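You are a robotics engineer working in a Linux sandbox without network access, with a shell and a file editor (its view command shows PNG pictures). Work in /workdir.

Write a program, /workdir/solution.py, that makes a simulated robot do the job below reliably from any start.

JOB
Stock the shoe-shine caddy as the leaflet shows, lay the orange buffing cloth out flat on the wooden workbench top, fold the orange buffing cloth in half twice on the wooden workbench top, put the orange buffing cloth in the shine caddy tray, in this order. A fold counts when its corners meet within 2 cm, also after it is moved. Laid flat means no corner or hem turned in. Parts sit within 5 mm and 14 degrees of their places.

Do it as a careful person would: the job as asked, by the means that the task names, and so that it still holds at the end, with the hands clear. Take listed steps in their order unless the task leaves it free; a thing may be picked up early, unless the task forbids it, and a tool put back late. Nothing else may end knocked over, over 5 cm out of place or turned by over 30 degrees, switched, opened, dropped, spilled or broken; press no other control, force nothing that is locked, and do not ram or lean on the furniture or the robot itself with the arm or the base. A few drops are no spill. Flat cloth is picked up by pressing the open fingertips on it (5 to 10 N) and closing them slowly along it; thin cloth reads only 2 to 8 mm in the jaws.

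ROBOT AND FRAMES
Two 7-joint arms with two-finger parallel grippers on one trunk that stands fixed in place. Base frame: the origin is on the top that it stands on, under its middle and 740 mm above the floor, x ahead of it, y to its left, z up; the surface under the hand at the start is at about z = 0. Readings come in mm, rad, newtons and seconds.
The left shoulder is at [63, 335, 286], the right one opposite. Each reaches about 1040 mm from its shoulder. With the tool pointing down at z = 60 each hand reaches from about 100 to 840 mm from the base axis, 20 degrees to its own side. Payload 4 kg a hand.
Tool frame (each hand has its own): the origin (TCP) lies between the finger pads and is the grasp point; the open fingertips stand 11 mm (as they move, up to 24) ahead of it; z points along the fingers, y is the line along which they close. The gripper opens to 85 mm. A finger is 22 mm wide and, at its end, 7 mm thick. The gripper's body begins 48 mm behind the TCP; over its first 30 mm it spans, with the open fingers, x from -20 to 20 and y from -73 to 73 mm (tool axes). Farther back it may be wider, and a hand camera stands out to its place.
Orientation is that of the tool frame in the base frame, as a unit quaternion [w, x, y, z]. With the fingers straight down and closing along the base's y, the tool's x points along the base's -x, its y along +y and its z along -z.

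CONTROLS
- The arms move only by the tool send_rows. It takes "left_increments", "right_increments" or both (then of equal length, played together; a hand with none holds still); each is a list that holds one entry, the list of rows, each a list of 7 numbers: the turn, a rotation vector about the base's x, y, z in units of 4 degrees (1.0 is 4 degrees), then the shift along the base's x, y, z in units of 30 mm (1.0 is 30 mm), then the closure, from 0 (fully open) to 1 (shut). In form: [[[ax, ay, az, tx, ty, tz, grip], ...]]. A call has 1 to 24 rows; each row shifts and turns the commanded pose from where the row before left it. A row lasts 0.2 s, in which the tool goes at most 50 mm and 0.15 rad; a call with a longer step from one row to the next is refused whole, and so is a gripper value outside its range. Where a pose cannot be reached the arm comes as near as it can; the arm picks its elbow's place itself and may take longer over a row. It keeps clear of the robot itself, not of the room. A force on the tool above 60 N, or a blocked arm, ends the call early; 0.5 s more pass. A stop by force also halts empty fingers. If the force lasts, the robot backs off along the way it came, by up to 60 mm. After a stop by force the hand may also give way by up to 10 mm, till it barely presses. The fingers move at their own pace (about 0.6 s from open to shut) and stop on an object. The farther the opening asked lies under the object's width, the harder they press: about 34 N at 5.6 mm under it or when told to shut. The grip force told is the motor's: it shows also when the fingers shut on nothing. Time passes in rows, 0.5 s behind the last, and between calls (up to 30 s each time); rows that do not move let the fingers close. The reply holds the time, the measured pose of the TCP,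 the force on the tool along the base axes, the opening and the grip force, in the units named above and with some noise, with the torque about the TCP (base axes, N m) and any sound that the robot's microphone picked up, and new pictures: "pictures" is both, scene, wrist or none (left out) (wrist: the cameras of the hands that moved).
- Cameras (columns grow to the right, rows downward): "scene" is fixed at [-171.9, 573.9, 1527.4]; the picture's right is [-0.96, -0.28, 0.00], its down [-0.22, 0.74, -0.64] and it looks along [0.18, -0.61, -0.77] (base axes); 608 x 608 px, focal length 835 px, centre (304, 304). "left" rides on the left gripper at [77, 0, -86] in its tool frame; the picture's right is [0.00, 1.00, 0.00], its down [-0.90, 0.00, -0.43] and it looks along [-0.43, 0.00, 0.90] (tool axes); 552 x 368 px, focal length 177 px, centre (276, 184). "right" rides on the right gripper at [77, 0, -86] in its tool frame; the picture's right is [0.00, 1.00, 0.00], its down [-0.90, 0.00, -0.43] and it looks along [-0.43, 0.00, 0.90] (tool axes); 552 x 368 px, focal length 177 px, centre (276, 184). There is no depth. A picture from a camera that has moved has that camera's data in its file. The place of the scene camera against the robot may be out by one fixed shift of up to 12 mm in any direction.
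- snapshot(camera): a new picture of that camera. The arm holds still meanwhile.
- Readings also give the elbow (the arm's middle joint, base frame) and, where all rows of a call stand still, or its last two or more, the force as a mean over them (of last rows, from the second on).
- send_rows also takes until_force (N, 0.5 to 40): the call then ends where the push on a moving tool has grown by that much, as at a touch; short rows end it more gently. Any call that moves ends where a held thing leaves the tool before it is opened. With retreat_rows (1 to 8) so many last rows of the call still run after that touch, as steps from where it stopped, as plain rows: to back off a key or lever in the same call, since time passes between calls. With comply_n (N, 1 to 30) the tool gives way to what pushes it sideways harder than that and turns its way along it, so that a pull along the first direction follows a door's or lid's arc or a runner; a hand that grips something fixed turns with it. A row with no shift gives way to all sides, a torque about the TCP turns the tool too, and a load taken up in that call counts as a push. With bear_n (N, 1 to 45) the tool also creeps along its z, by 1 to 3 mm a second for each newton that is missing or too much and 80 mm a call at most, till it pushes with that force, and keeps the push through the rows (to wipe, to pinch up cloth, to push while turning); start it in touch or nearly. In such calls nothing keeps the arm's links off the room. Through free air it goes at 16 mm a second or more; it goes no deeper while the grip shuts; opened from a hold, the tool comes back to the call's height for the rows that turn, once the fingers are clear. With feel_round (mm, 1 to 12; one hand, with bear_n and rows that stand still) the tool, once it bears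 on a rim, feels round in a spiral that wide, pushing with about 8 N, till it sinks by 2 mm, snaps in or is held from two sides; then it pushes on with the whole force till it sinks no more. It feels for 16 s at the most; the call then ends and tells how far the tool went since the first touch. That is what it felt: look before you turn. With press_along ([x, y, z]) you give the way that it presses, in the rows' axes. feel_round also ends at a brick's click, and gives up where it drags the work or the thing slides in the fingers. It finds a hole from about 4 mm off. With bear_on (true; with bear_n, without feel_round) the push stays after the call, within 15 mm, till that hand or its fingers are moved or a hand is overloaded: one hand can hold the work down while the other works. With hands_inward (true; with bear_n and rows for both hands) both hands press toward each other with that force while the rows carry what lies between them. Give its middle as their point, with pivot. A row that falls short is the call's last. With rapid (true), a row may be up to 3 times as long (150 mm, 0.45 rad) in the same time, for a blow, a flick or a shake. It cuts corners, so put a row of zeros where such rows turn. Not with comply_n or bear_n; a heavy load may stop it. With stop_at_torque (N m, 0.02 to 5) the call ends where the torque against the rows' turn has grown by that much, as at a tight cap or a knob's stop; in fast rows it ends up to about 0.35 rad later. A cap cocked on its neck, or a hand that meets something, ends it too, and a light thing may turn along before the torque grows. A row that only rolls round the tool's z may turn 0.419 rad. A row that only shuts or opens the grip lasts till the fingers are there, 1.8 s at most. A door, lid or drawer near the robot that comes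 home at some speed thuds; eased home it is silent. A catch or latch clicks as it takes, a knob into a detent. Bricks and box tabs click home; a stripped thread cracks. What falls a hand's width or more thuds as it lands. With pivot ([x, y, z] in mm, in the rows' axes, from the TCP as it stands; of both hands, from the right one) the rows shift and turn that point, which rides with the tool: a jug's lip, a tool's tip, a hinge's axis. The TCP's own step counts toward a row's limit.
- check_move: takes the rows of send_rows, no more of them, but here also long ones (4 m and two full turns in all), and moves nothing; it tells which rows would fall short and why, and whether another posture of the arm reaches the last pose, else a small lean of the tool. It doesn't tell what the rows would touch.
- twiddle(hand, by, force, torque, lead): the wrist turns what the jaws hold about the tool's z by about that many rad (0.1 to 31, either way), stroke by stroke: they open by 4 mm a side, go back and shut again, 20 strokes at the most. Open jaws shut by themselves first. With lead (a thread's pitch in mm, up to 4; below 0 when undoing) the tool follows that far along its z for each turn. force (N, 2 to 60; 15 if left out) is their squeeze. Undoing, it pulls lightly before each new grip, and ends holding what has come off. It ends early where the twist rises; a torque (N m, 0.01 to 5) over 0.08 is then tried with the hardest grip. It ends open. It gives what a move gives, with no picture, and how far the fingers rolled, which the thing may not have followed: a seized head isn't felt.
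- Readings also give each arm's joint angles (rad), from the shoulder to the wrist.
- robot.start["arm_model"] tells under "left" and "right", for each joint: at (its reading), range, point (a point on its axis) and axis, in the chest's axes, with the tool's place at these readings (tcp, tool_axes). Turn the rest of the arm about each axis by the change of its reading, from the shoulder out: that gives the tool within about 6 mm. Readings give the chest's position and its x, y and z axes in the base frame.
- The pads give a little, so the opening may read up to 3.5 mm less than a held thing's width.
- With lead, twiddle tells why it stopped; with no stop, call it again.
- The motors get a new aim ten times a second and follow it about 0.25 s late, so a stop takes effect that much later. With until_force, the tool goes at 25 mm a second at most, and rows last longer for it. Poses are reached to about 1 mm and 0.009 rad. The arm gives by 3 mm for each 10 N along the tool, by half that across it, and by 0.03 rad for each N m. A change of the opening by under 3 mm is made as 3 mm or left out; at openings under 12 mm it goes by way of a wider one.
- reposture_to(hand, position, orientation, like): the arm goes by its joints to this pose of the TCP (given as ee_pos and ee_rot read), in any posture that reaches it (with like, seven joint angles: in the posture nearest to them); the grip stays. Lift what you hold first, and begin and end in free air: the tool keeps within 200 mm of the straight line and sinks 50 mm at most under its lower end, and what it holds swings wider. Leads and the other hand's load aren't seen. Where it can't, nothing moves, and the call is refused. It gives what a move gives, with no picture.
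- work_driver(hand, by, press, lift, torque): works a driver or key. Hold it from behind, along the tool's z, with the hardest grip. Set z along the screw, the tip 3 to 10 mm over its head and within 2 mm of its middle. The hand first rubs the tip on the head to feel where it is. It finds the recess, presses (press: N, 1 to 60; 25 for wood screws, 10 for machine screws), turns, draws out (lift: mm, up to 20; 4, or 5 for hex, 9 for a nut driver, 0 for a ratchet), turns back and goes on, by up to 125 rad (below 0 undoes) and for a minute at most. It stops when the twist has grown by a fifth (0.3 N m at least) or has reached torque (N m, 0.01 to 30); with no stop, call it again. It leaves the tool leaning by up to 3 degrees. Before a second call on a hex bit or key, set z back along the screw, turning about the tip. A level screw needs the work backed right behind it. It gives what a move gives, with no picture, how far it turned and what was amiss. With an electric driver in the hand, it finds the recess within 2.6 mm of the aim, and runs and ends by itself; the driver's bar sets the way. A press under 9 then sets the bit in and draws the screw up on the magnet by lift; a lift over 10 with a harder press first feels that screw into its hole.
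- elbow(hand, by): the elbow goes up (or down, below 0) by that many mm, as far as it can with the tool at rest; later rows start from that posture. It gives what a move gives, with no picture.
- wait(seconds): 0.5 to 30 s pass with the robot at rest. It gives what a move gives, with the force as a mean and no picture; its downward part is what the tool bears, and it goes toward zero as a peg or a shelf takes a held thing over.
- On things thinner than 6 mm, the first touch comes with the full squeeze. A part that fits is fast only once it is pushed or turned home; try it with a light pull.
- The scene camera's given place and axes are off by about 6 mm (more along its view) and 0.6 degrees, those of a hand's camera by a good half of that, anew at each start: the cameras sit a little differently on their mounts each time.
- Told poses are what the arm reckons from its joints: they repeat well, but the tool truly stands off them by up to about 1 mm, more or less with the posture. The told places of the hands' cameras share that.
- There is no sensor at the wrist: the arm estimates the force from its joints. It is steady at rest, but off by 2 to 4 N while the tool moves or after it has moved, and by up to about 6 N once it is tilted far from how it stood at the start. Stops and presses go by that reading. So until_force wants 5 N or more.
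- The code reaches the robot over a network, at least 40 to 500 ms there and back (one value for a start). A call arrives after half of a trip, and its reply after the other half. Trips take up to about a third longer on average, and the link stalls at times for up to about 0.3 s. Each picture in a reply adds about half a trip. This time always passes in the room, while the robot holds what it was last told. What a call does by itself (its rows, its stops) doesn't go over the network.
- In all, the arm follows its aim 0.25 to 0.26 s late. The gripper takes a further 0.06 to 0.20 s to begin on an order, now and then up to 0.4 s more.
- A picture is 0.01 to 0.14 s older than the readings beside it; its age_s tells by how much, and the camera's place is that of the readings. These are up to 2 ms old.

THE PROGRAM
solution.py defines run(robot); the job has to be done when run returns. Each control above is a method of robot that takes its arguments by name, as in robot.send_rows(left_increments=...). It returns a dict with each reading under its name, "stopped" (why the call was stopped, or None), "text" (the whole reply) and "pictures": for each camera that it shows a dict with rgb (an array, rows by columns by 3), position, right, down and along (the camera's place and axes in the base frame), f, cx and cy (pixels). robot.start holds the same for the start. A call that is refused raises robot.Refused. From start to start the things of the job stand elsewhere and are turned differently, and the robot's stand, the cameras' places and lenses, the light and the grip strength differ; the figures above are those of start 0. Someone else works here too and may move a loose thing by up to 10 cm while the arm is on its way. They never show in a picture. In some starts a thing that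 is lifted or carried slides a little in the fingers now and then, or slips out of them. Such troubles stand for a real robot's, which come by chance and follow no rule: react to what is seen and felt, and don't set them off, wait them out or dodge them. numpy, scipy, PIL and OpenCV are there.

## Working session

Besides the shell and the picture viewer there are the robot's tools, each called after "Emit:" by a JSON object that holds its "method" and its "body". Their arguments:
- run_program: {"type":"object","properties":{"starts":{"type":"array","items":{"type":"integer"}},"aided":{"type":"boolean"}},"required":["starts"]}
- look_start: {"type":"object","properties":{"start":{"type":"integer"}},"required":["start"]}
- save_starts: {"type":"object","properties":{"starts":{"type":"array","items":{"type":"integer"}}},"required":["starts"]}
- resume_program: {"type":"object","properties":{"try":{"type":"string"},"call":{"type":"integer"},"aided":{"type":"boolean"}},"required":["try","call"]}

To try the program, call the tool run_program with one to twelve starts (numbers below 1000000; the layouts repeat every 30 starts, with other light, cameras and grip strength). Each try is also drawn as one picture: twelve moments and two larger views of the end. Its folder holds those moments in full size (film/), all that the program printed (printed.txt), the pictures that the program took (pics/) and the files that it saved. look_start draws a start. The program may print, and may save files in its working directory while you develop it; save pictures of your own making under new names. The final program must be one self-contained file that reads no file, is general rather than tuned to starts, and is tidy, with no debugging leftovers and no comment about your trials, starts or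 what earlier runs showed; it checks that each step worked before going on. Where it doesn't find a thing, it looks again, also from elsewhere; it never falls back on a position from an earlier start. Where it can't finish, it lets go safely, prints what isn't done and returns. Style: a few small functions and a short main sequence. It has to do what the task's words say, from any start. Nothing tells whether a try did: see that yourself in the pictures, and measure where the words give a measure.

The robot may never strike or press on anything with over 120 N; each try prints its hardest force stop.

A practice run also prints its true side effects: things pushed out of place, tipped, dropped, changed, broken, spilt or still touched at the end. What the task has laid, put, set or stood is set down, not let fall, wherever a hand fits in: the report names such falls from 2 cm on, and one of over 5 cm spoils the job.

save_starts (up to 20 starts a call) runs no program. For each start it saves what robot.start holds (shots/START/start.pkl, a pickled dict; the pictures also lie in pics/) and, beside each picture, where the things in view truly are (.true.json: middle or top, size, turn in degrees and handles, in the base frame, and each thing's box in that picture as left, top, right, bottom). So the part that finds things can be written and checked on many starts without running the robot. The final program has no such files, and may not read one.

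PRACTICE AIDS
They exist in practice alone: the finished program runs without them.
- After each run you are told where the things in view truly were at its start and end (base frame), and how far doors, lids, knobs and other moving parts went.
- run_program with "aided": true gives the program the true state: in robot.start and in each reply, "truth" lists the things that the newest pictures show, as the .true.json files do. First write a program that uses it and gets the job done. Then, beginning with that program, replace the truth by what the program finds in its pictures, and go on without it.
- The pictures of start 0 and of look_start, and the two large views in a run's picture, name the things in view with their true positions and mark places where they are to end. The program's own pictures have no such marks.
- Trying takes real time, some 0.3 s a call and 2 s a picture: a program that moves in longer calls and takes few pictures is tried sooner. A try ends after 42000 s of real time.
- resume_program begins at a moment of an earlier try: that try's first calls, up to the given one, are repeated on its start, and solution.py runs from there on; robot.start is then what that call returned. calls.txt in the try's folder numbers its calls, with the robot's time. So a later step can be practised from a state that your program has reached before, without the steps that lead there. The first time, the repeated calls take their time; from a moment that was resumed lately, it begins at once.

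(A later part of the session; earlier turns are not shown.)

Emit:
{"method": "run_program", "body": {"starts": [0,1,3,5,8,14,16,26,2,12,22,29], "aided": true}}

```text
start 0: the program ran to its end; ended at 212 s after 123 calls; force stops 0; side effects: none; picture: runs/041_start0/film.png
truly, at the start (base frame, mm): black polish tin middle [50.0, -776.0, 21.0], turned -118.0 degrees; tan polish tin middle [200.0, -712.0, 24.0], turned -90.0 degrees; leather cream bottle middle [117.0, -712.0, 48.0], turned -90.0 degrees; polish dauber middle [282.0, -753.0, 55.0], turned -126.0 degrees; orange buffing cloth middle [165.0, -146.0, 23.0], its own corners [[127.0, -121.0, 1.0], [72.0, -190.0, 13.0], [191.0, -102.0, 31.0], [194.0, -26.0, 1.0]], 22% lying open; wooden workbench top top [340.0, -340.0, 0.0], turned -90.0 degrees; shine caddy tray top [181.0, -535.0, 18.0], turned -90.0 degrees; shining board middle [145.0, -590.0, 6.0], turned -90.0 degrees; blue work t-shirt middle [482.0, 143.0, 44.0], its own corners (two of the hem, then the upper outer ends) [[388.0, 135.0, 4.0], [492.0, 161.0, 2.0], [401.0, 14.0, 12.0], [413.0, 202.0, 1.0]], the middle of its top edge [592.0, 111.0, 4.0], 12% lying open; wooden shine caddy middle [145.0, -535.0, 28.0], turned -90.0 degrees; caddy leaflet middle [479.0, -377.0, 133.0], turned -105.0 degrees
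truly, at the end (base frame, mm): black polish tin middle [50.0, -776.0, 21.0], turned -118.0 degrees; tan polish tin middle [200.0, -712.0, 24.0], turned -90.0 degrees; leather cream bottle middle [117.0, -712.0, 48.0], turned -90.0 degrees; polish dauber middle [282.0, -753.0, 55.0], turned -126.0 degrees; orange buffing cloth middle [165.0, -146.0, 23.0], its own corners [[127.0, -121.0, 1.0], [72.0, -190.0, 13.0], [191.0, -102.0, 31.0], [194.0, -26.0, 1.0]], 22% lying open; wooden workbench top top [340.0, -340.0, 0.0], turned -90.0 degrees; shine caddy tray top [181.0, -535.0, 18.0], turned -90.0 degrees; caddy leaflet middle [462.0, -701.0, 133.0], turned -97.0 degrees

start 1: the program ran to its end; ended at 1078 s after 616 calls; force stops 0; side effects: none; picture: runs/041_start1/film.png
truly, at the start (base frame, mm): black polish tin middle [8.0, -728.0, 24.0], turned -45.0 degrees; tan polish tin middle [93.0, -728.0, 24.0], turned 13.0 degrees; leather cream bottle middle [110.0, -807.0, 36.0], turned 30.0 degrees; polish dauber middle [343.0, -722.0, 13.0], turned 95.0 degrees; orange buffing cloth middle [244.0, -180.0, 19.0], its own corners [[196.0, -141.0, 1.0], [143.0, -215.0, 11.0], [290.0, -169.0, 1.0], [268.0, -67.0, 2.0]], 23% lying open; wooden workbench top top [340.0, -340.0, 0.0], turned -90.0 degrees; shine caddy tray top [181.0, -535.0, 18.0], turned -90.0 degrees; caddy leaflet middle [500.0, -375.0, 133.0], turned -94.0 degrees; blue work t-shirt middle [482.0, 143.0, 44.0], its own corners (two of the hem, then the upper outer ends) [[388.0, 135.0, 4.0], [492.0, 162.0, 2.0], [401.0, 14.0, 12.0], [413.0, 202.0, 1.0]], the middle of its top edge [592.0, 111.0, 4.0], 12% lying open; wooden shine caddy middle [145.0, -535.0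, 28.0], turned -90.0 degrees; shining board middle [145.0, -590.0, 6.0], turned -90.0 degrees
truly, at the end (base frame, mm): black polish tin middle [8.0, -728.0, 24.0], turned -45.0 degrees; tan polish tin middle [93.0, -728.0, 24.0], turned 13.0 degrees; leather cream bottle middle [110.0, -807.0, 36.0], turned 30.0 degrees; polish dauber middle [340.0, -750.0, 13.0], turned -127.0 degrees; orange buffing cloth middle [491.0, -201.0, 9.0], its own corners [[320.0, -259.0, 1.0], [467.0, -215.0, 4.0], [637.0, -267.0, 13.0], [408.0, -188.0, 5.0]], 40% lying open; wooden workbench top top [340.0, -340.0, 0.0], turned -90.0 degrees; shine caddy tray top [181.0, -535.0, 18.0], turned -90.0 degrees

start 3: the program ran to its end; ended at 1085 s after 625 calls; force stops 0; side effects: none; picture: runs/041_start3/film.png
truly, at the start (base frame, mm): black polish tin middle [13.0, -775.0, 21.0], turned -149.0 degrees; tan polish tin middle [138.0, -784.0, 19.0], turned -27.0 degrees; leather cream bottle middle [117.0, -712.0, 48.0], turned -90.0 degrees; polish dauber middle [232.0, -752.0, 55.0], turned 76.0 degrees; orange buffing cloth middle [254.0, -198.0, 18.0], its own corners [[209.0, -168.0, 1.0], [153.0, -216.0, 11.0], [315.0, -170.0, 1.0], [297.0, -103.0, 2.0]], 22% lying open; wooden workbench top top [340.0, -340.0, 0.0], turned -90.0 degrees; shine caddy tray top [181.0, -535.0, 18.0], turned -90.0 degrees; caddy leaflet middle [442.0, -398.0, 133.0], turned -90.0 degrees; blue work t-shirt middle [482.0, 143.0, 44.0], its own corners (two of the hem, then the upper outer ends) [[388.0, 135.0, 4.0], [492.0, 161.0, 2.0], [401.0, 14.0, 12.0], [413.0, 202.0, 1.0]], the middle of its top edge [592.0, 111.0, 4.0], 12% lying open; wooden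 shine caddy middle [145.0, -535.0, 28.0], turned -90.0 degrees; shining board middle [145.0, -590.0, 6.0], turned -90.0 degrees
truly, at the end (base frame, mm): black polish tin middle [13.0, -775.0, 21.0], turned -149.0 degrees; tan polish tin middle [138.0, -784.0, 19.0], turned -27.0 degrees; leather cream bottle middle [117.0, -712.0, 48.0], turned -90.0 degrees; polish dauber middle [232.0, -752.0, 55.0], turned 76.0 degrees; orange buffing cloth middle [509.0, -194.0, 10.0], its own corners [[525.0, -290.0, 1.0], [408.0, -216.0, 1.0], [549.0, -139.0, 1.0], [482.0, -170.0, 1.0]], 50% lying open; wooden workbench top top [340.0, -340.0, 0.0], turned -90.0 degrees; shine caddy tray top [181.0, -535.0, 18.0], turned -90.0 degrees

start 5: the program ran to its end; ended at 1301 s after 645 calls; force stops 0; side effects: none; picture: runs/041_start5/film.png
truly, at the start (base frame, mm): black polish tin middle [-2.0, -763.0, 24.0], turned -179.0 degrees; tan polish tin middle [172.0, -764.0, 24.0], turned -26.0 degrees; leather cream bottle middle [78.0, -786.0, 36.0], turned -23.0 degrees; polish dauber middle [293.0, -745.0, 55.0], turned -73.0 degrees; orange buffing cloth middle [203.0, -126.0, 20.0], its own corners [[145.0, -83.0, 1.0], [104.0, -150.0, 32.0], [241.0, -98.0, 15.0], [267.0, -46.0, 9.0]], 22% lying open; wooden workbench top top [340.0, -340.0, 0.0], turned -90.0 degrees; shine caddy tray top [181.0, -535.0, 18.0], turned -90.0 degrees; caddy leaflet middle [492.0, -365.0, 133.0], turned -79.0 degrees; blue work t-shirt middle [482.0, 143.0, 44.0], its own corners (two of the hem, then the upper outer ends) [[388.0, 135.0, 4.0], [492.0, 161.0, 2.0], [401.0, 14.0, 12.0], [413.0, 202.0, 1.0]], the middle of its top edge [592.0, 111.0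, 4.0], 12% lying open; wooden shine caddy middle [145.0, -535.0, 28.0], turned -90.0 degrees; shining board middle [145.0, -590.0, 6.0], turned -90.0 degrees
truly, at the end (base frame, mm): black polish tin middle [-2.0, -763.0, 24.0], turned -179.0 degrees; tan polish tin middle [172.0, -764.0, 24.0], turned -26.0 degrees; leather cream bottle middle [78.0, -786.0, 36.0], turned -23.0 degrees; polish dauber middle [293.0, -745.0, 55.0], turned -73.0 degrees; orange buffing cloth middle [494.0, -193.0, 11.0], its own corners [[578.0, -315.0, 3.0], [442.0, -324.0, 5.0], [428.0, -106.0, 1.0], [576.0, -75.0, 1.0]], 54% lying open; wooden workbench top top [340.0, -340.0, 0.0], turned -90.0 degrees; shine caddy tray top [181.0, -535.0, 18.0], turned -90.0 degrees; blue work t-shirt middle [482.0, 143.0, 44.0], its own corners (two of the hem, then the upper outer ends) [[388.0, 135.0, 4.0], [492.0, 161.0, 2.0], [401.0, 14.0, 12.0], [413.0, 202.0, 1.0]], the middle of its top edge [592.0, 111.0, 4.0], 12% lying open; caddy leaflet middle [509.0, -702.0, 133.0], turned -88.0 degrees

start 8: the program ran to its end; ended at 1301 s after 576 calls; force stops 0; side effects: buffing cloth is still touched; picture: runs/041_start8/film.png
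truly, at the start (base frame, mm): black polish tin middle [5.0, -698.0, 24.0], turned 142.0 degrees; tan polish tin middle [98.0, -798.0, 12.0], turned 63.0 degrees; leather cream bottle middle [93.0, -717.0, 48.0], turned 1.0 degrees; polish dauber middle [231.0, -811.0, 13.0], turned -1.0 degrees; orange buffing cloth middle [208.0, -179.0, 20.0], its own corners [[169.0, -154.0, 1.0], [117.0, -224.0, 10.0], [251.0, -134.0, 19.0], [269.0, -74.0, 10.0]], 20% lying open; wooden workbench top top [340.0, -340.0, 0.0], turned -90.0 degrees; shine caddy tray top [181.0, -535.0, 18.0], turned -90.0 degrees; caddy leaflet middle [429.0, -290.0, 133.0], turned -90.0 degrees; blue work t-shirt middle [482.0, 143.0, 44.0], its own corners (two of the hem, then the upper outer ends) [[388.0, 135.0, 4.0], [492.0, 161.0, 2.0], [401.0, 14.0, 12.0], [413.0, 202.0, 1.0]], the middle of its top edge [592.0, 111.0, 4.0], 12% lying open; wooden shine caddy middle [145.0, -535.0, 28.0], turned -90.0 degrees; shining board middle [145.0, -590.0, 6.0], turned -90.0 degrees
truly, at the end (base frame, mm): black polish tin middle [5.0, -698.0, 24.0], turned 142.0 degrees; tan polish tin middle [98.0, -798.0, 12.0], turned 63.0 degrees; leather cream bottle middle [93.0, -717.0, 48.0], turned 1.0 degrees; polish dauber middle [231.0, -811.0, 13.0], turned -1.0 degrees; orange buffing cloth middle [160.0, -169.0, 225.0], its own corners [[220.0, -78.0, 84.0], [154.0, -149.0, 290.0], [198.0, -286.0, 330.0], [172.0, -260.0, 99.0]], 18% lying open; wooden workbench top top [340.0, -340.0, 0.0], turned -90.0 degrees; shine caddy tray top [181.0, -535.0, 18.0], turned -90.0 degrees; wooden shine caddy middle [145.0, -535.0, 28.0], turned -90.0 degrees

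start 14: the program ran to its end; ended at 1304 s after 601 calls; force stops 0; side effects: buffing cloth is still touched; picture: runs/041_start14/film.png
truly, at the start (base frame, mm): black polish tin middle [37.0, -775.0, 21.0], turned 145.0 degrees; tan polish tin middle [148.0, -704.0, 24.0], turned -91.0 degrees; leather cream bottle middle [178.0, -834.0, 18.0], turned -179.0 degrees; polish dauber middle [269.0, -810.0, 13.0], turned 177.0 degrees; orange buffing cloth middle [194.0, -175.0, 22.0], its own corners [[150.0, -146.0, 1.0], [88.0, -205.0, 17.0], [286.0, -167.0, 1.0], [268.0, -118.0, 1.0]], 23% lying open; wooden workbench top top [340.0, -340.0, 0.0], turned -90.0 degrees; blue work t-shirt middle [482.0, 143.0, 44.0], its own corners (two of the hem, then the upper outer ends) [[388.0, 135.0, 4.0], [492.0, 161.0, 2.0], [401.0, 14.0, 12.0], [413.0, 202.0, 1.0]], the middle of its top edge [592.0, 111.0, 4.0], 12% lying open; caddy leaflet middle [494.0, -370.0, 133.0], turned -85.0 degrees; wooden shine caddy middle [145.0, -535.0, 28.0], turned -90.0 degrees; shining board middle [145.0, -590.0, 6.0], turned -90.0 degrees
truly, at the end (base frame, mm): black polish tin middle [37.0, -775.0, 21.0], turned 145.0 degrees; tan polish tin middle [148.0, -704.0, 24.0], turned -91.0 degrees; leather cream bottle middle [178.0, -834.0, 18.0], turned -179.0 degrees; polish dauber middle [269.0, -810.0, 13.0], turned 177.0 degrees; orange buffing cloth middle [354.0, -204.0, 294.0], its own corners [[410.0, -101.0, 277.0], [348.0, -97.0, 186.0], [336.0, -317.0, 194.0], [396.0, -299.0, 271.0]], 22% lying open; wooden workbench top top [340.0, -340.0, 0.0], turned -90.0 degrees; shine caddy tray top [181.0, -535.0, 18.0], turned -90.0 degrees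; blue work t-shirt middle [482.0, 143.0, 44.0], its own corners (two of the hem, then the upper outer ends) [[388.0, 135.0, 4.0], [492.0, 161.0, 2.0], [401.0, 14.0, 12.0], [413.0, 202.0, 1.0]], the middle of its top edge [592.0, 111.0, 4.0], 12% lying open

start 16: the program ran to its end; ended at 205 s after 123 calls; force stops 0; side effects: none; picture: runs/041_start16/film.png
truly, at the start (base frame, mm): black polish tin middle [5.0, -728.0, 24.0], turned 28.0 degrees; tan polish tin middle [222.0, -789.0, 18.0], turned -169.0 degrees; leather cream bottle middle [140.0, -740.0, 48.0], turned 37.0 degrees; polish dauber middle [343.0, -697.0, 13.0], turned 70.0 degrees; orange buffing cloth middle [180.0, -225.0, 17.0], its own corners [[135.0, -202.0, 1.0], [79.0, -242.0, 12.0], [243.0, -198.0, 2.0], [244.0, -142.0, 11.0]], 25% lying open; wooden workbench top top [340.0, -340.0, 0.0], turned -90.0 degrees; shine caddy tray top [181.0, -535.0, 18.0], turned -90.0 degrees; blue work t-shirt middle [482.0, 143.0, 44.0], its own corners (two of the hem, then the upper outer ends) [[388.0, 135.0, 4.0], [492.0, 161.0, 2.0], [401.0, 14.0, 12.0], [413.0, 202.0, 1.0]], the middle of its top edge [592.0, 111.0, 4.0], 12% lying open; shining board middle [145.0, -590.0, 6.0], turned -90.0 degrees; wooden shine caddy middle [145.0, -535.0, 28.0], turned -90.0 degrees; caddy leaflet middle [458.0, -356.0, 133.0], turned -102.0 degrees
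truly, at the end (base frame, mm): black polish tin middle [5.0, -728.0, 24.0], turned 28.0 degrees; tan polish tin middle [222.0, -789.0, 18.0], turned -169.0 degrees; leather cream bottle middle [140.0, -740.0, 48.0], turned 37.0 degrees; polish dauber middle [238.0, -903.0, 13.0], turned -149.0 degrees; orange buffing cloth middle [180.0, -225.0, 17.0], its own corners [[135.0, -202.0, 1.0], [79.0, -242.0, 12.0], [243.0, -198.0, 2.0], [244.0, -142.0, 11.0]], 25% lying open; wooden workbench top top [340.0, -340.0, 0.0], turned -90.0 degrees; shine caddy tray top [181.0, -535.0, 18.0], turned -90.0 degrees; caddy leaflet middle [457.0, -695.0, 133.0], turned -98.0 degrees

start 26: the program ran to its end; ended at 1301 s after 680 calls; force stops 0; side effects: none; picture: runs/041_start26/film.png
truly, at the start (base frame, mm): black polish tin middle [11.0, -748.0, 24.0], turned -19.0 degrees; tan polish tin middle [209.0, -782.0, 19.0], turned -93.0 degrees; leather cream bottle middle [136.0, -829.0, 18.0], turned 179.0 degrees; polish dauber middle [284.0, -700.0, 55.0], turned -166.0 degrees; orange buffing cloth middle [150.0, -144.0, 18.0], its own corners [[103.0, -138.0, 1.0], [52.0, -197.0, 22.0], [192.0, -107.0, 1.0], [168.0, -41.0, 2.0]], 24% lying open; wooden workbench top top [340.0, -340.0, 0.0], turned -90.0 degrees; shine caddy tray top [181.0, -535.0, 18.0], turned -90.0 degrees; caddy leaflet middle [430.0, -253.0, 133.0], turned -93.0 degrees; blue work t-shirt middle [482.0, 143.0, 44.0], its own corners (two of the hem, then the upper outer ends) [[388.0, 135.0, 4.0], [492.0, 162.0, 2.0], [401.0, 14.0, 12.0], [413.0, 202.0, 1.0]], the middle of its top edge [592.0, 111.0, 4.0], 12% lying open; wooden shine caddy middle [145.0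, -535.0, 28.0], turned -90.0 degrees; shining board middle [145.0, -590.0, 6.0], turned -90.0 degrees
truly, at the end (base frame, mm): black polish tin middle [11.0, -748.0, 24.0], turned -19.0 degrees; tan polish tin middle [209.0, -782.0, 19.0], turned -93.0 degrees; leather cream bottle middle [136.0, -829.0, 18.0], turned 179.0 degrees; polish dauber middle [284.0, -700.0, 55.0], turned -166.0 degrees; orange buffing cloth middle [401.0, -207.0, 5.0], its own corners [[479.0, -328.0, 1.0], [315.0, -343.0, 1.0], [292.0, -42.0, 2.0], [509.0, -109.0, 1.0]], 76% lying open; wooden workbench top top [340.0, -340.0, 0.0], turned -90.0 degrees; shine caddy tray top [181.0, -535.0, 18.0], turned -90.0 degrees

start 2: the program ran to its end; ended at 1304 s after 618 calls; force stops 0; side effects: none; picture: runs/041_start2/film.png
truly, at the start (base frame, mm): black polish tin middle [435.0, -764.0, 24.0], turned -63.0 degrees; tan polish tin middle [516.0, -690.0, 24.0], turned -40.0 degrees; leather cream bottle middle [631.0, -751.0, 18.0], turned -137.0 degrees; polish dauber middle [668.0, -535.0, 13.0], turned -27.0 degrees; orange buffing cloth middle [213.0, -203.0, 18.0], its own corners [[165.0, -217.0, 1.0], [173.0, -308.0, 13.0], [218.0, -155.0, 10.0], [153.0, -101.0, 1.0]], 25% lying open; wooden workbench top top [410.0, -283.0, 0.0], turned -45.0 degrees; shine caddy tray top [436.0, -533.0, 18.0], turned -45.0 degrees; caddy leaflet middle [514.0, -210.0, 133.0], turned -30.0 degrees; wooden shine caddy middle [410.0, -558.0, 28.0], turned -45.0 degrees; shining board middle [449.0, -597.0, 6.0], turned -45.0 degrees
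truly, at the end (base frame, mm): black polish tin middle [435.0, -764.0, 24.0], turned -63.0 degrees; tan polish tin middle [516.0, -690.0, 24.0], turned -40.0 degrees; leather cream bottle middle [631.0, -751.0, 18.0], turned -137.0 degrees; polish dauber middle [668.0, -535.0, 13.0], turned -27.0 degrees; orange buffing cloth middle [439.0, -88.0, 8.0], its own corners [[413.0, 67.0, 1.0], [289.0, -49.0, 16.0], [459.0, -275.0, 7.0], [510.0, -89.0, 9.0]], 64% lying open; wooden workbench top top [410.0, -283.0, 0.0], turned -45.0 degrees; shine caddy tray top [436.0, -533.0, 18.0], turned -45.0 degrees

start 12: the program ran to its end; ended at 1300 s after 601 calls; force stops 0; side effects: buffing cloth is still touched; picture: runs/041_start12/film.png
truly, at the start (base frame, mm): black polish tin middle [459.0, -760.0, 24.0], turned -45.0 degrees; tan polish tin middle [552.0, -648.0, 24.0], turned 9.0 degrees; leather cream bottle middle [560.0, -793.0, 36.0], turned -106.0 degrees; polish dauber middle [691.0, -554.0, 13.0], turned -67.0 degrees; orange buffing cloth middle [216.0, -225.0, 23.0], its own corners [[162.0, -225.0, 1.0], [163.0, -310.0, 12.0], [217.0, -160.0, 25.0], [189.0, -111.0, 1.0]], 21% lying open; wooden workbench top top [410.0, -283.0, 0.0], turned -45.0 degrees; shine caddy tray top [436.0, -533.0, 18.0], turned -45.0 degrees; caddy leaflet middle [441.0, -165.0, 133.0], turned -46.0 degrees; wooden shine caddy middle [410.0, -559.0, 28.0], turned -45.0 degrees; shining board middle [449.0, -598.0, 6.0], turned -45.0 degrees
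truly, at the end (base frame, mm): black polish tin middle [459.0, -760.0, 24.0], turned -45.0 degrees; tan polish tin middle [552.0, -648.0, 24.0], turned 9.0 degrees; leather cream bottle middle [560.0, -793.0, 36.0], turned -106.0 degrees; polish dauber middle [721.0, -604.0, 13.0], turned 82.0 degrees; orange buffing cloth middle [470.0, -60.0, 241.0], its own corners [[496.0, -97.0, 104.0], [524.0, -145.0, 339.0], [379.0, -27.0, 341.0], [397.0, -6.0, 89.0]], 16% lying open; wooden workbench top top [410.0, -283.0, 0.0], turned -45.0 degrees; shine caddy tray top [436.0, -533.0, 18.0], turned -45.0 degrees; blue work t-shirt middle [169.0, 159.0, 44.0], its own corners (two of the hem, then the upper outer ends) [[108.0, 87.0, 4.0], [163.0, 180.0, 2.0], [203.0, 11.0, 12.0], [78.0, 152.0, 1.0]], the middle of its top edge [270.0, 214.0, 4.0], 12% lying open

start 22: the program ran to its end; ended at 1300 s after 678 calls; force stops 0; side effects: buffing cloth is still touched; picture: runs/041_start22/film.png
truly, at the start (base frame, mm): black polish tin middle [448.0, -778.0, 24.0], turned -119.0 degrees; tan polish tin middle [599.0, -757.0, 12.0], turned -88.0 degrees; leather cream bottle middle [584.0, -638.0, 48.0], turned 113.0 degrees; polish dauber middle [651.0, -592.0, 55.0], turned 32.0 degrees; orange buffing cloth middle [240.0, -199.0, 20.0], its own corners [[186.0, -208.0, 1.0], [181.0, -283.0, 24.0], [269.0, -125.0, 1.0], [225.0, -86.0, 18.0]], 22% lying open; wooden workbench top top [410.0, -283.0, 0.0], turned -45.0 degrees; shine caddy tray top [436.0, -533.0, 18.0], turned -45.0 degrees; wooden shine caddy middle [410.0, -558.0, 28.0], turned -45.0 degrees; caddy leaflet middle [437.0, -163.0, 133.0], turned -50.0 degrees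; shining board middle [449.0, -597.0, 6.0], turned -45.0 degrees
truly, at the end (base frame, mm): black polish tin middle [448.0, -778.0, 24.0], turned -119.0 degrees; tan polish tin middle [599.0, -757.0, 12.0], turned -88.0 degrees; leather cream bottle middle [584.0, -638.0, 48.0], turned 113.0 degrees; polish dauber middle [651.0, -592.0, 55.0], turned 32.0 degrees; orange buffing cloth middle [424.0, -79.0, 6.0], its own corners [[479.0, -231.0, 1.0], [571.0, -104.0, 1.0], [415.0, 75.0, 1.0], [269.0, -64.0, 3.0]], 68% lying open; wooden workbench top top [410.0, -283.0, 0.0], turned -45.0 degrees; shine caddy tray top [436.0, -533.0, 18.0], turned -45.0 degrees; blue work t-shirt middle [169.0, 159.0, 44.0], its own corners (two of the hem, then the upper outer ends) [[108.0, 87.0, 4.0], [163.0, 180.0, 2.0], [203.0, 11.0, 12.0], [78.0, 152.0, 1.0]], the middle of its top edge [270.0, 214.0, 4.0], 12% lying open; caddy leaflet middle [766.0, -436.0, 133.0], turned -47.0 degrees

start 29: the program ran to its end; ended at 216 s after 123 calls; force stops 0; side effects: none; picture: runs/041_start29/film.png
truly, at the start (base frame, mm): black polish tin middle [456.0, -797.0, 24.0], turned -75.0 degrees; tan polish tin middle [582.0, -745.0, 18.0], turned -108.0 degrees; leather cream bottle middle [613.0, -660.0, 48.0], turned -159.0 degrees; polish dauber middle [610.0, -571.0, 55.0], turned 130.0 degrees; orange buffing cloth middle [213.0, -196.0, 21.0], its own corners [[155.0, -193.0, 1.0], [152.0, -270.0, 18.0], [233.0, -142.0, 2.0], [204.0, -107.0, 1.0]], 22% lying open; wooden workbench top top [410.0, -283.0, 0.0], turned -45.0 degrees; shine caddy tray top [436.0, -533.0, 18.0], turned -45.0 degrees; caddy leaflet middle [520.0, -208.0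, 133.0], turned -60.0 degrees; wooden shine caddy middle [410.0, -558.0, 28.0], turned -45.0 degrees; shining board middle [449.0, -597.0, 6.0], turned -45.0 degrees
truly, at the end (base frame, mm): black polish tin middle [456.0, -797.0, 24.0], turned -75.0 degrees; tan polish tin middle [582.0, -745.0, 18.0], turned -108.0 degrees; leather cream bottle middle [613.0, -660.0, 48.0], turned -159.0 degrees; polish dauber middle [610.0, -571.0, 55.0], turned 130.0 degrees; orange buffing cloth middle [213.0, -196.0, 21.0], its own corners [[155.0, -193.0, 1.0], [152.0, -270.0, 18.0], [233.0, -142.0, 2.0], [204.0, -107.0, 1.0]], 22% lying open; wooden workbench top top [410.0, -283.0, 0.0], turned -45.0 degrees; shine caddy tray top [436.0, -533.0, 18.0], turned -45.0 degrees; caddy leaflet middle [749.0, -448.0, 133.0], turned -54.0 degrees; blue work t-shirt middle [169.0, 159.0, 44.0], its own corners (two of the hem, then the upper outer ends) [[108.0, 87.0, 4.0], [163.0, 180.0, 2.0], [203.0, 11.0, 12.0], [78.0, 152.0, 1.0]], the middle of its top edge [270.0, 214.0, 4.0], 12% lying open
```

```bash
cd /workdir; for s in 0 16 29; do echo == $s; cut -c1-170 runs/041_start$s/log.txt; done; echo == 1; cut -c1-170 runs/041_start1/log.txt | head -70
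```

```text
== 0
leaflet 56 seen (477, -375, -105) expected (479, -377, -105) true [479, -377] -105.0
leaflet 88 seen (417, -670, -93) expected (490, -705, -90) true [418, -673] -93.0
leaflet 114 seen (458, -697, -97) expected (490, -705, -90) true [460, -700] -96.0
leaflet 140 seen (458, -697, -97) expected (490, -705, -90) true [460, -700] -96.0
  ! 153.2 stopped in row 1 (right hand): the held thing left the tool; the commanded pose is now the measured one
leaflet 166 seen (459, -698, -98) expected (490, -705, -90) true [462, -700] -97.0
  ! 179.2 stopped in row 2 (right hand): the held thing left the tool; the commanded pose is now the measured one
leaflet 191 seen (459, -698, -98) expected (490, -705, -90) true [462, -700] -97.0
, bench.caddy.yaw), 60)
    ~~~~~~~~~~~~~^^^^^^^^^^^^^^^^^^^^^^^^^^^^^^^^^^^^^^^^^^^^^^^^^^^^^^^^^^^^^^^^^^^^^^^^^^^^^^^^^
  File "solution.py", line 1019, in slide_leaflet
    raise Unfinished('the leaflet cannot be slid to its place')
<run_path>.Unfinished: the leaflet cannot be slid to its place

== 16
leaflet 53 seen (455, -356, -102) expected (456, -357, -102) true [458, -356] -102.0
  ! 66.5 stopped in row 2 (right hand): the held thing left the tool; the commanded pose is now the measured one
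leaflet 79 seen (456, -370, -101) expected (489, -707, -90) true [458, -369] -102.0
leaflet 108 seen (441, -680, -99) expected (489, -707, -90) true [443, -680] -99.0
  ! 121.5 stopped in row 2 (right hand): the held thing left the tool; the commanded pose is now the measured one
leaflet 134 seen (453, -693, -99) expected (489, -707, -90) true [456, -694] -99.0
leaflet 162 seen (454, -694, -99) expected (489, -707, -90) true [457, -695] -99.0
  ! 174.8 stopped in row 2 (right hand): the held thing left the tool; the commanded pose is now the measured one
leaflet 186 seen (453, -694, -99) expected (489, -707, -90) true [457, -695] -98.0
, bench.caddy.yaw), 60)
    ~~~~~~~~~~~~~^^^^^^^^^^^^^^^^^^^^^^^^^^^^^^^^^^^^^^^^^^^^^^^^^^^^^^^^^^^^^^^^^^^^^^^^^^^^^^^^^
  File "solution.py", line 1019, in slide_leaflet
    raise Unfinished('the leaflet cannot be slid to its place')
<run_path>.Unfinished: the leaflet cannot be slid to its place

== 29
leaflet 56 seen (517, -208, -60) expected (519, -206, -59) true [520, -208] -60.0
leaflet 87 seen (736, -446, -55) expected (775, -434, -45) true [739, -447] -54.0
leaflet 115 seen (742, -447, -54) expected (775, -434, -45) true [745, -448] -54.0
leaflet 143 seen (745, -448, -55) expected (775, -434, -45) true [749, -448] -54.0
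leaflet 169 seen (745, -448, -55) expected (775, -434, -45) true [749, -448] -54.0
leaflet 195 seen (745, -448, -55) expected (775, -434, -45) true [749, -448] -54.0
  ! 208.5 stopped in row 2 (right hand): the held thing left the tool; the commanded pose is now the measured one
, bench.caddy.yaw), 60)
    ~~~~~~~~~~~~~^^^^^^^^^^^^^^^^^^^^^^^^^^^^^^^^^^^^^^^^^^^^^^^^^^^^^^^^^^^^^^^^^^^^^^^^^^^^^^^^^
  File "solution.py", line 1019, in slide_leaflet
    raise Unfinished('the leaflet cannot be slid to its place')
<run_path>.Unfinished: the leaflet cannot be slid to its place

== 1
leaflet 56 seen (497, -374, -95) expected (499, -375, -94) true [500, -375] -94.0
leaflet 86 seen (474, -688, -93) expected (489, -706, -90) true [479, -689] -92.0
1 flat t90 share 0.19 | open 0.23 top 70 [92, 154, 104, 103] 
  carry t101 r lane [-330, 473] 90 m 142 ear 0 gaps [2.3]
2 flat t126 share 0.31 | open 0.34 top 40 [65, 271, 11, 200] 
  carry t144 r lane [-330, 123] -90 m 394 ear 0 gaps [2.9]
3 flat t169 share 0.30 | open 0.33 top 41 [35, 212, 46, 217] 
  carry t182 r lane [-330, 473] 90 m 350 ear 0 gaps [0.0]
4 flat t189 share 0.31 | open 0.34 top 32 [37, 210, 47, 213] 
  carry t206 rl lane [-330, 103] -90 m 330 ear 0 gaps [3.6, 2.3]
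5 flat t235 share 0.49 | open 0.52 top 43 [23, 214, 181, 301] 
  carry t248 rl lane [-330, 103] -90 m 261 ear 0 gaps [4.0, 2.3]
6 flat t280 share 0.44 | open 0.46 top 39 [14, 205, 175, 299] 
  carry t292 r lane [-330, 473] 90 m 310 ear 0 gaps [1.3]
7 flat t316 share 0.46 | open 0.49 top 34 [187, 195, 177, 182] 
  carry t331 lr lane [-330, 443] 90 m 361 ear 79 gaps [2.9, 2.0]
8 flat t374 share 0.50 | open 0.53 top 29 [76, 247, 204, 246] 
  carry t389 rl lane [-330, 103] -90 m 360 ear 0 gaps [2.3, 2.3]
9 flat t422 share 0.73 | open 0.75 top 27 [241, 193, 288, 249] 
  carry t437 lr lane [-330, 443] 90 m 454 ear 0 gaps [0.0, 2.0]
10 flat t449 share 0.72 | open 0.73 top 25 [242, 202, 267, 233] 
  carry t463 rl lane [-330, 103] -90 m 347 ear 0 gaps [1.6, 3.6]
11 flat t494 share 0.60 | open 0.63 top 29 [226, 189, 284, 162] 
  carry t511 lr lane [-330, 443] 90 m 351 ear 0 gaps [2.0, 0.0]
12 flat t524 share 0.60 | open 0.63 top 23 [210, 190, 285, 170] 
  carry t548 lr lane [-330, 443] 90 m 270 ear 0 gaps [0.0, 2.0]
13 flat t569 share 0.60 | open 0.62 top 24 [199, 187, 285, 168] 
  carry t585 lr lane [-330, 443] 90 m 257 ear 0 gaps [0.0, 3.2]
14 flat t596 share 0.60 | open 0.62 top 28 [190, 190, 287, 156] 
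  carry t612 lr lane [-330, 443] 90 m 333 ear 0 gaps [2.9, 2.3]
15 flat t645 share 0.66 | open 0.68 top 34 [219, 204, 280, 168] 
  carry t661 rl lane [-330, 103] -90 m 386 ear 0 gaps [2.3, 2.3]
16 flat t692 share 0.63 | open 0.66 top 31 [245, 214, 274, 175] 
  carry t710 lr lane [-330, 443] 90 m 349 ear 50 gaps [2.3, 2.3]
17 flat t752 share 0.84 sides [313, 288, 248, 281] blunt 37 rag 24 | open 0.85 top 28 [244, 282, 264, 193] [1, 24, 5, 1]
  carry t769 lr lane [-330, 443] 90 m 398 ear 0 gaps [1.6, 2.3]
18 flat t796 share 0.79 | open 0.81 top 34 [260, 289, 247, 232] 
  carry t811 rl lane [-330, 153] -90 m 398 ear 0 gaps [2.3, 2.3]
19 flat t837 share 0.48 | open 0.5 top 40 [214, 148, 252, 192] 
  carry t848 r lane [-330, 473] 90 m 315 ear 0 gaps [2.3]
20 flat t872 share 0.34 | open 0.36 top 34 [158, 158, 223, 120] 
  carry t890 r lane [-330, 123] -90 m 345 ear 0 gaps [3.2]
21 flat t913 share 0.42 | open 0.45 top 29 [224, 177, 176, 232] 
  carry t929 rl lane [-330, 103] -90 m 311 ear 72 gaps [4.9, 2.0]
22 flat t968 share 0.50 | open 0.52 top 31 [229, 122, 130, 238] 
  carry t982 rl lane [-330, 103] -90 m 276 ear 0 gaps [3.2, 0.0]
23 flat t992 share 0.49 | open 0.52 top 25 [219, 123, 126, 216] 
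  carry t1007 rl lane [-330, 103] -90 m 261 ear 0 gaps [4.0, 2.0]
24 flat t1042 share 0.58 | open 0.6 top 24 [235, 127, 150, 231] 
  carry t1054 r lane [-330, 473] 90 m 294 ear 0 gaps [2.0]
 in run
    STAGE[0] = 'flat'; sheet = flatten(hands, bench, sheet, held); held = None
                               ~~~~~~~^^^^^^^^^^^^^^^^^^^^^^^^^^^
  File "solution.py", line 1427, in flatten
    raise Unfinished('the cloth does not lie flat')
<run_path>.Unfinished: the cloth does not lie flat
```

```bash
cd /workdir && cat dev/grid.py; for s in 1 3 5 8 14 26 2 12 22; do echo -n "$s: "; ls runs/041_start$s/ | grep top_ | sed 's/top_//;s/.png//' | tr '\n' ' '; echo; done
```

```text
import sys,glob,cv2,numpy as np
# grid.py RUN scale cols starts...
run,k,cols=sys.argv[1],float(sys.argv[2]),int(sys.argv[3]); rows=[]
for s in sys.argv[4:]:
    ims=[cv2.imread(f) for f in sorted(glob.glob(f'runs/{run}_start{s}/top_*.png'))]
    if not ims: continue
    cv2.putText(ims[0],s,(4,26),0,1,(0,255,0),2)
    for i in range(0,len(ims),cols):
        part=ims[i:i+cols]; part+= [0*ims[0]]*(cols-len(part)); rows.append(np.hstack([np.pad(p,((0,2),(0,2),(0,0))) for p in part]))
cv2.imwrite('view/a.jpg',cv2.resize(np.vstack(rows),None,fx=k,fy=k,interpolation=cv2.INTER_AREA),[1,88])
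1: 01flat 02flat 03flat 04flat 05flat 06flat 07flat 08flat 09flat 10flat 11flat 12flat 13flat 14flat 15flat 16flat 17flat 18flat 19flat 20flat 21flat 22flat 23flat 24flat 
3: 01flat 02flat 03flat 04flat 05flat 06flat 07flat 08flat 09flat 10flat 11flat 12flat 13flat 14flat 15flat 16flat 17flat 18flat 19flat 20flat 21flat 22flat 23flat 24flat 
5: 01flat 02flat 03flat 04flat 05flat 06flat 07flat 08flat 09flat 10flat 11flat 12flat 13flat 14flat 15flat 16flat 17flat 18flat 19flat 20flat 21flat 22flat 23flat 24flat 
8: 01flat 02flat 03flat 04flat 05flat 06flat 07flat 08flat 09flat 10flat 11flat 12flat 13flat 14flat 15flat 16flat 17flat 18flat 19flat 20flat 
14: 01flat 02flat 03flat 04flat 05flat 06flat 07flat 08flat 09flat 10flat 11flat 12flat 13flat 14flat 15flat 16flat 17flat 18flat 19flat 20flat 21flat 22flat 23flat 
26: 01flat 02flat 03flat 04flat 05flat 06flat 07flat 08flat 09flat 10flat 11flat 12flat 13flat 14flat 15flat 16flat 17flat 18flat 19flat 20flat 21flat 22flat 23flat 24flat 
2: 01flat 02flat 03flat 04flat 05flat 06flat 07flat 08flat 09flat 10flat 11flat 12flat 13flat 14flat 15flat 16flat 17flat 18flat 19flat 20flat 21flat 22flat 23flat 
12: 01flat 02flat 03flat 04flat 05flat 06flat 07flat 08flat 09flat 10flat 11flat 12flat 13flat 14flat 15flat 16flat 17flat 18flat 19flat 20flat 21flat 
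22: 01flat 02flat 03flat 04flat 05flat 06flat 07flat 08flat 09flat 10flat 11flat 12flat 13flat 14flat 15flat 16flat 17flat 18flat 19flat 20flat 21flat 22flat 23flat 24flat 
```

```bash
cd /workdir && python3 dev/grid.py 041 0.72 8 1 26
```

```text
(no output)
```

View /workdir/view/a.jpg

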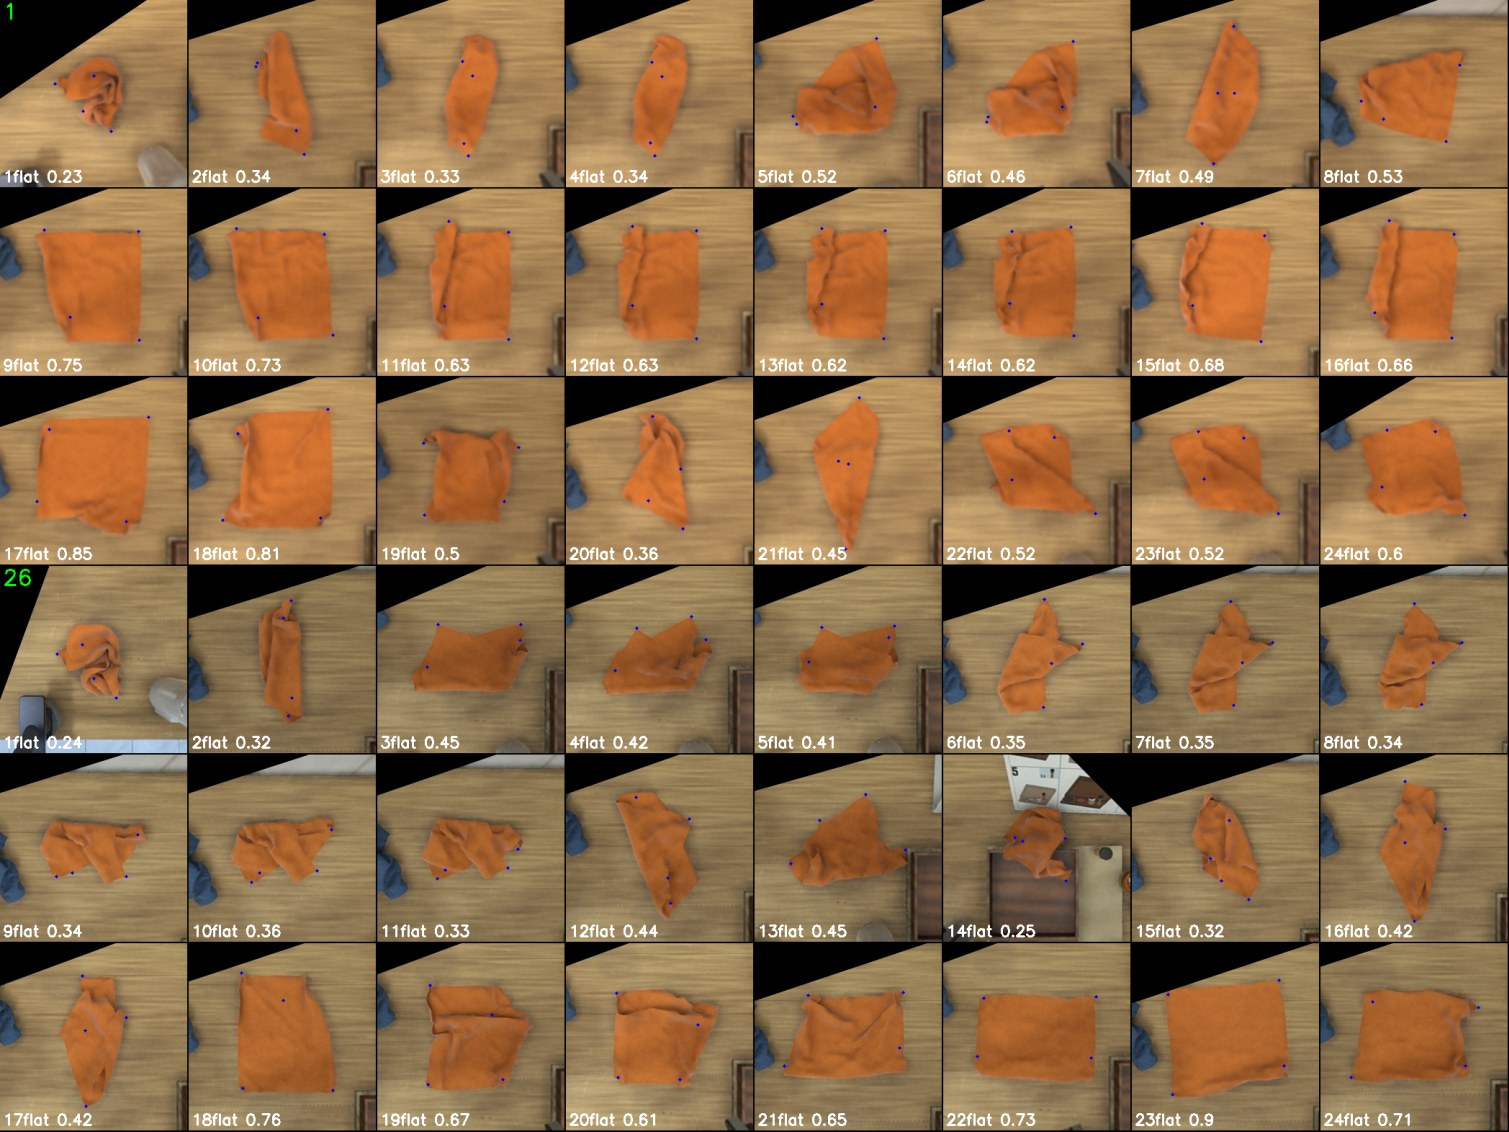

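```bash
cd /workdir && python3 dev/grid.py 041 0.5 12 3 5 8 14 2 12 22
```

```text
(no output)
```

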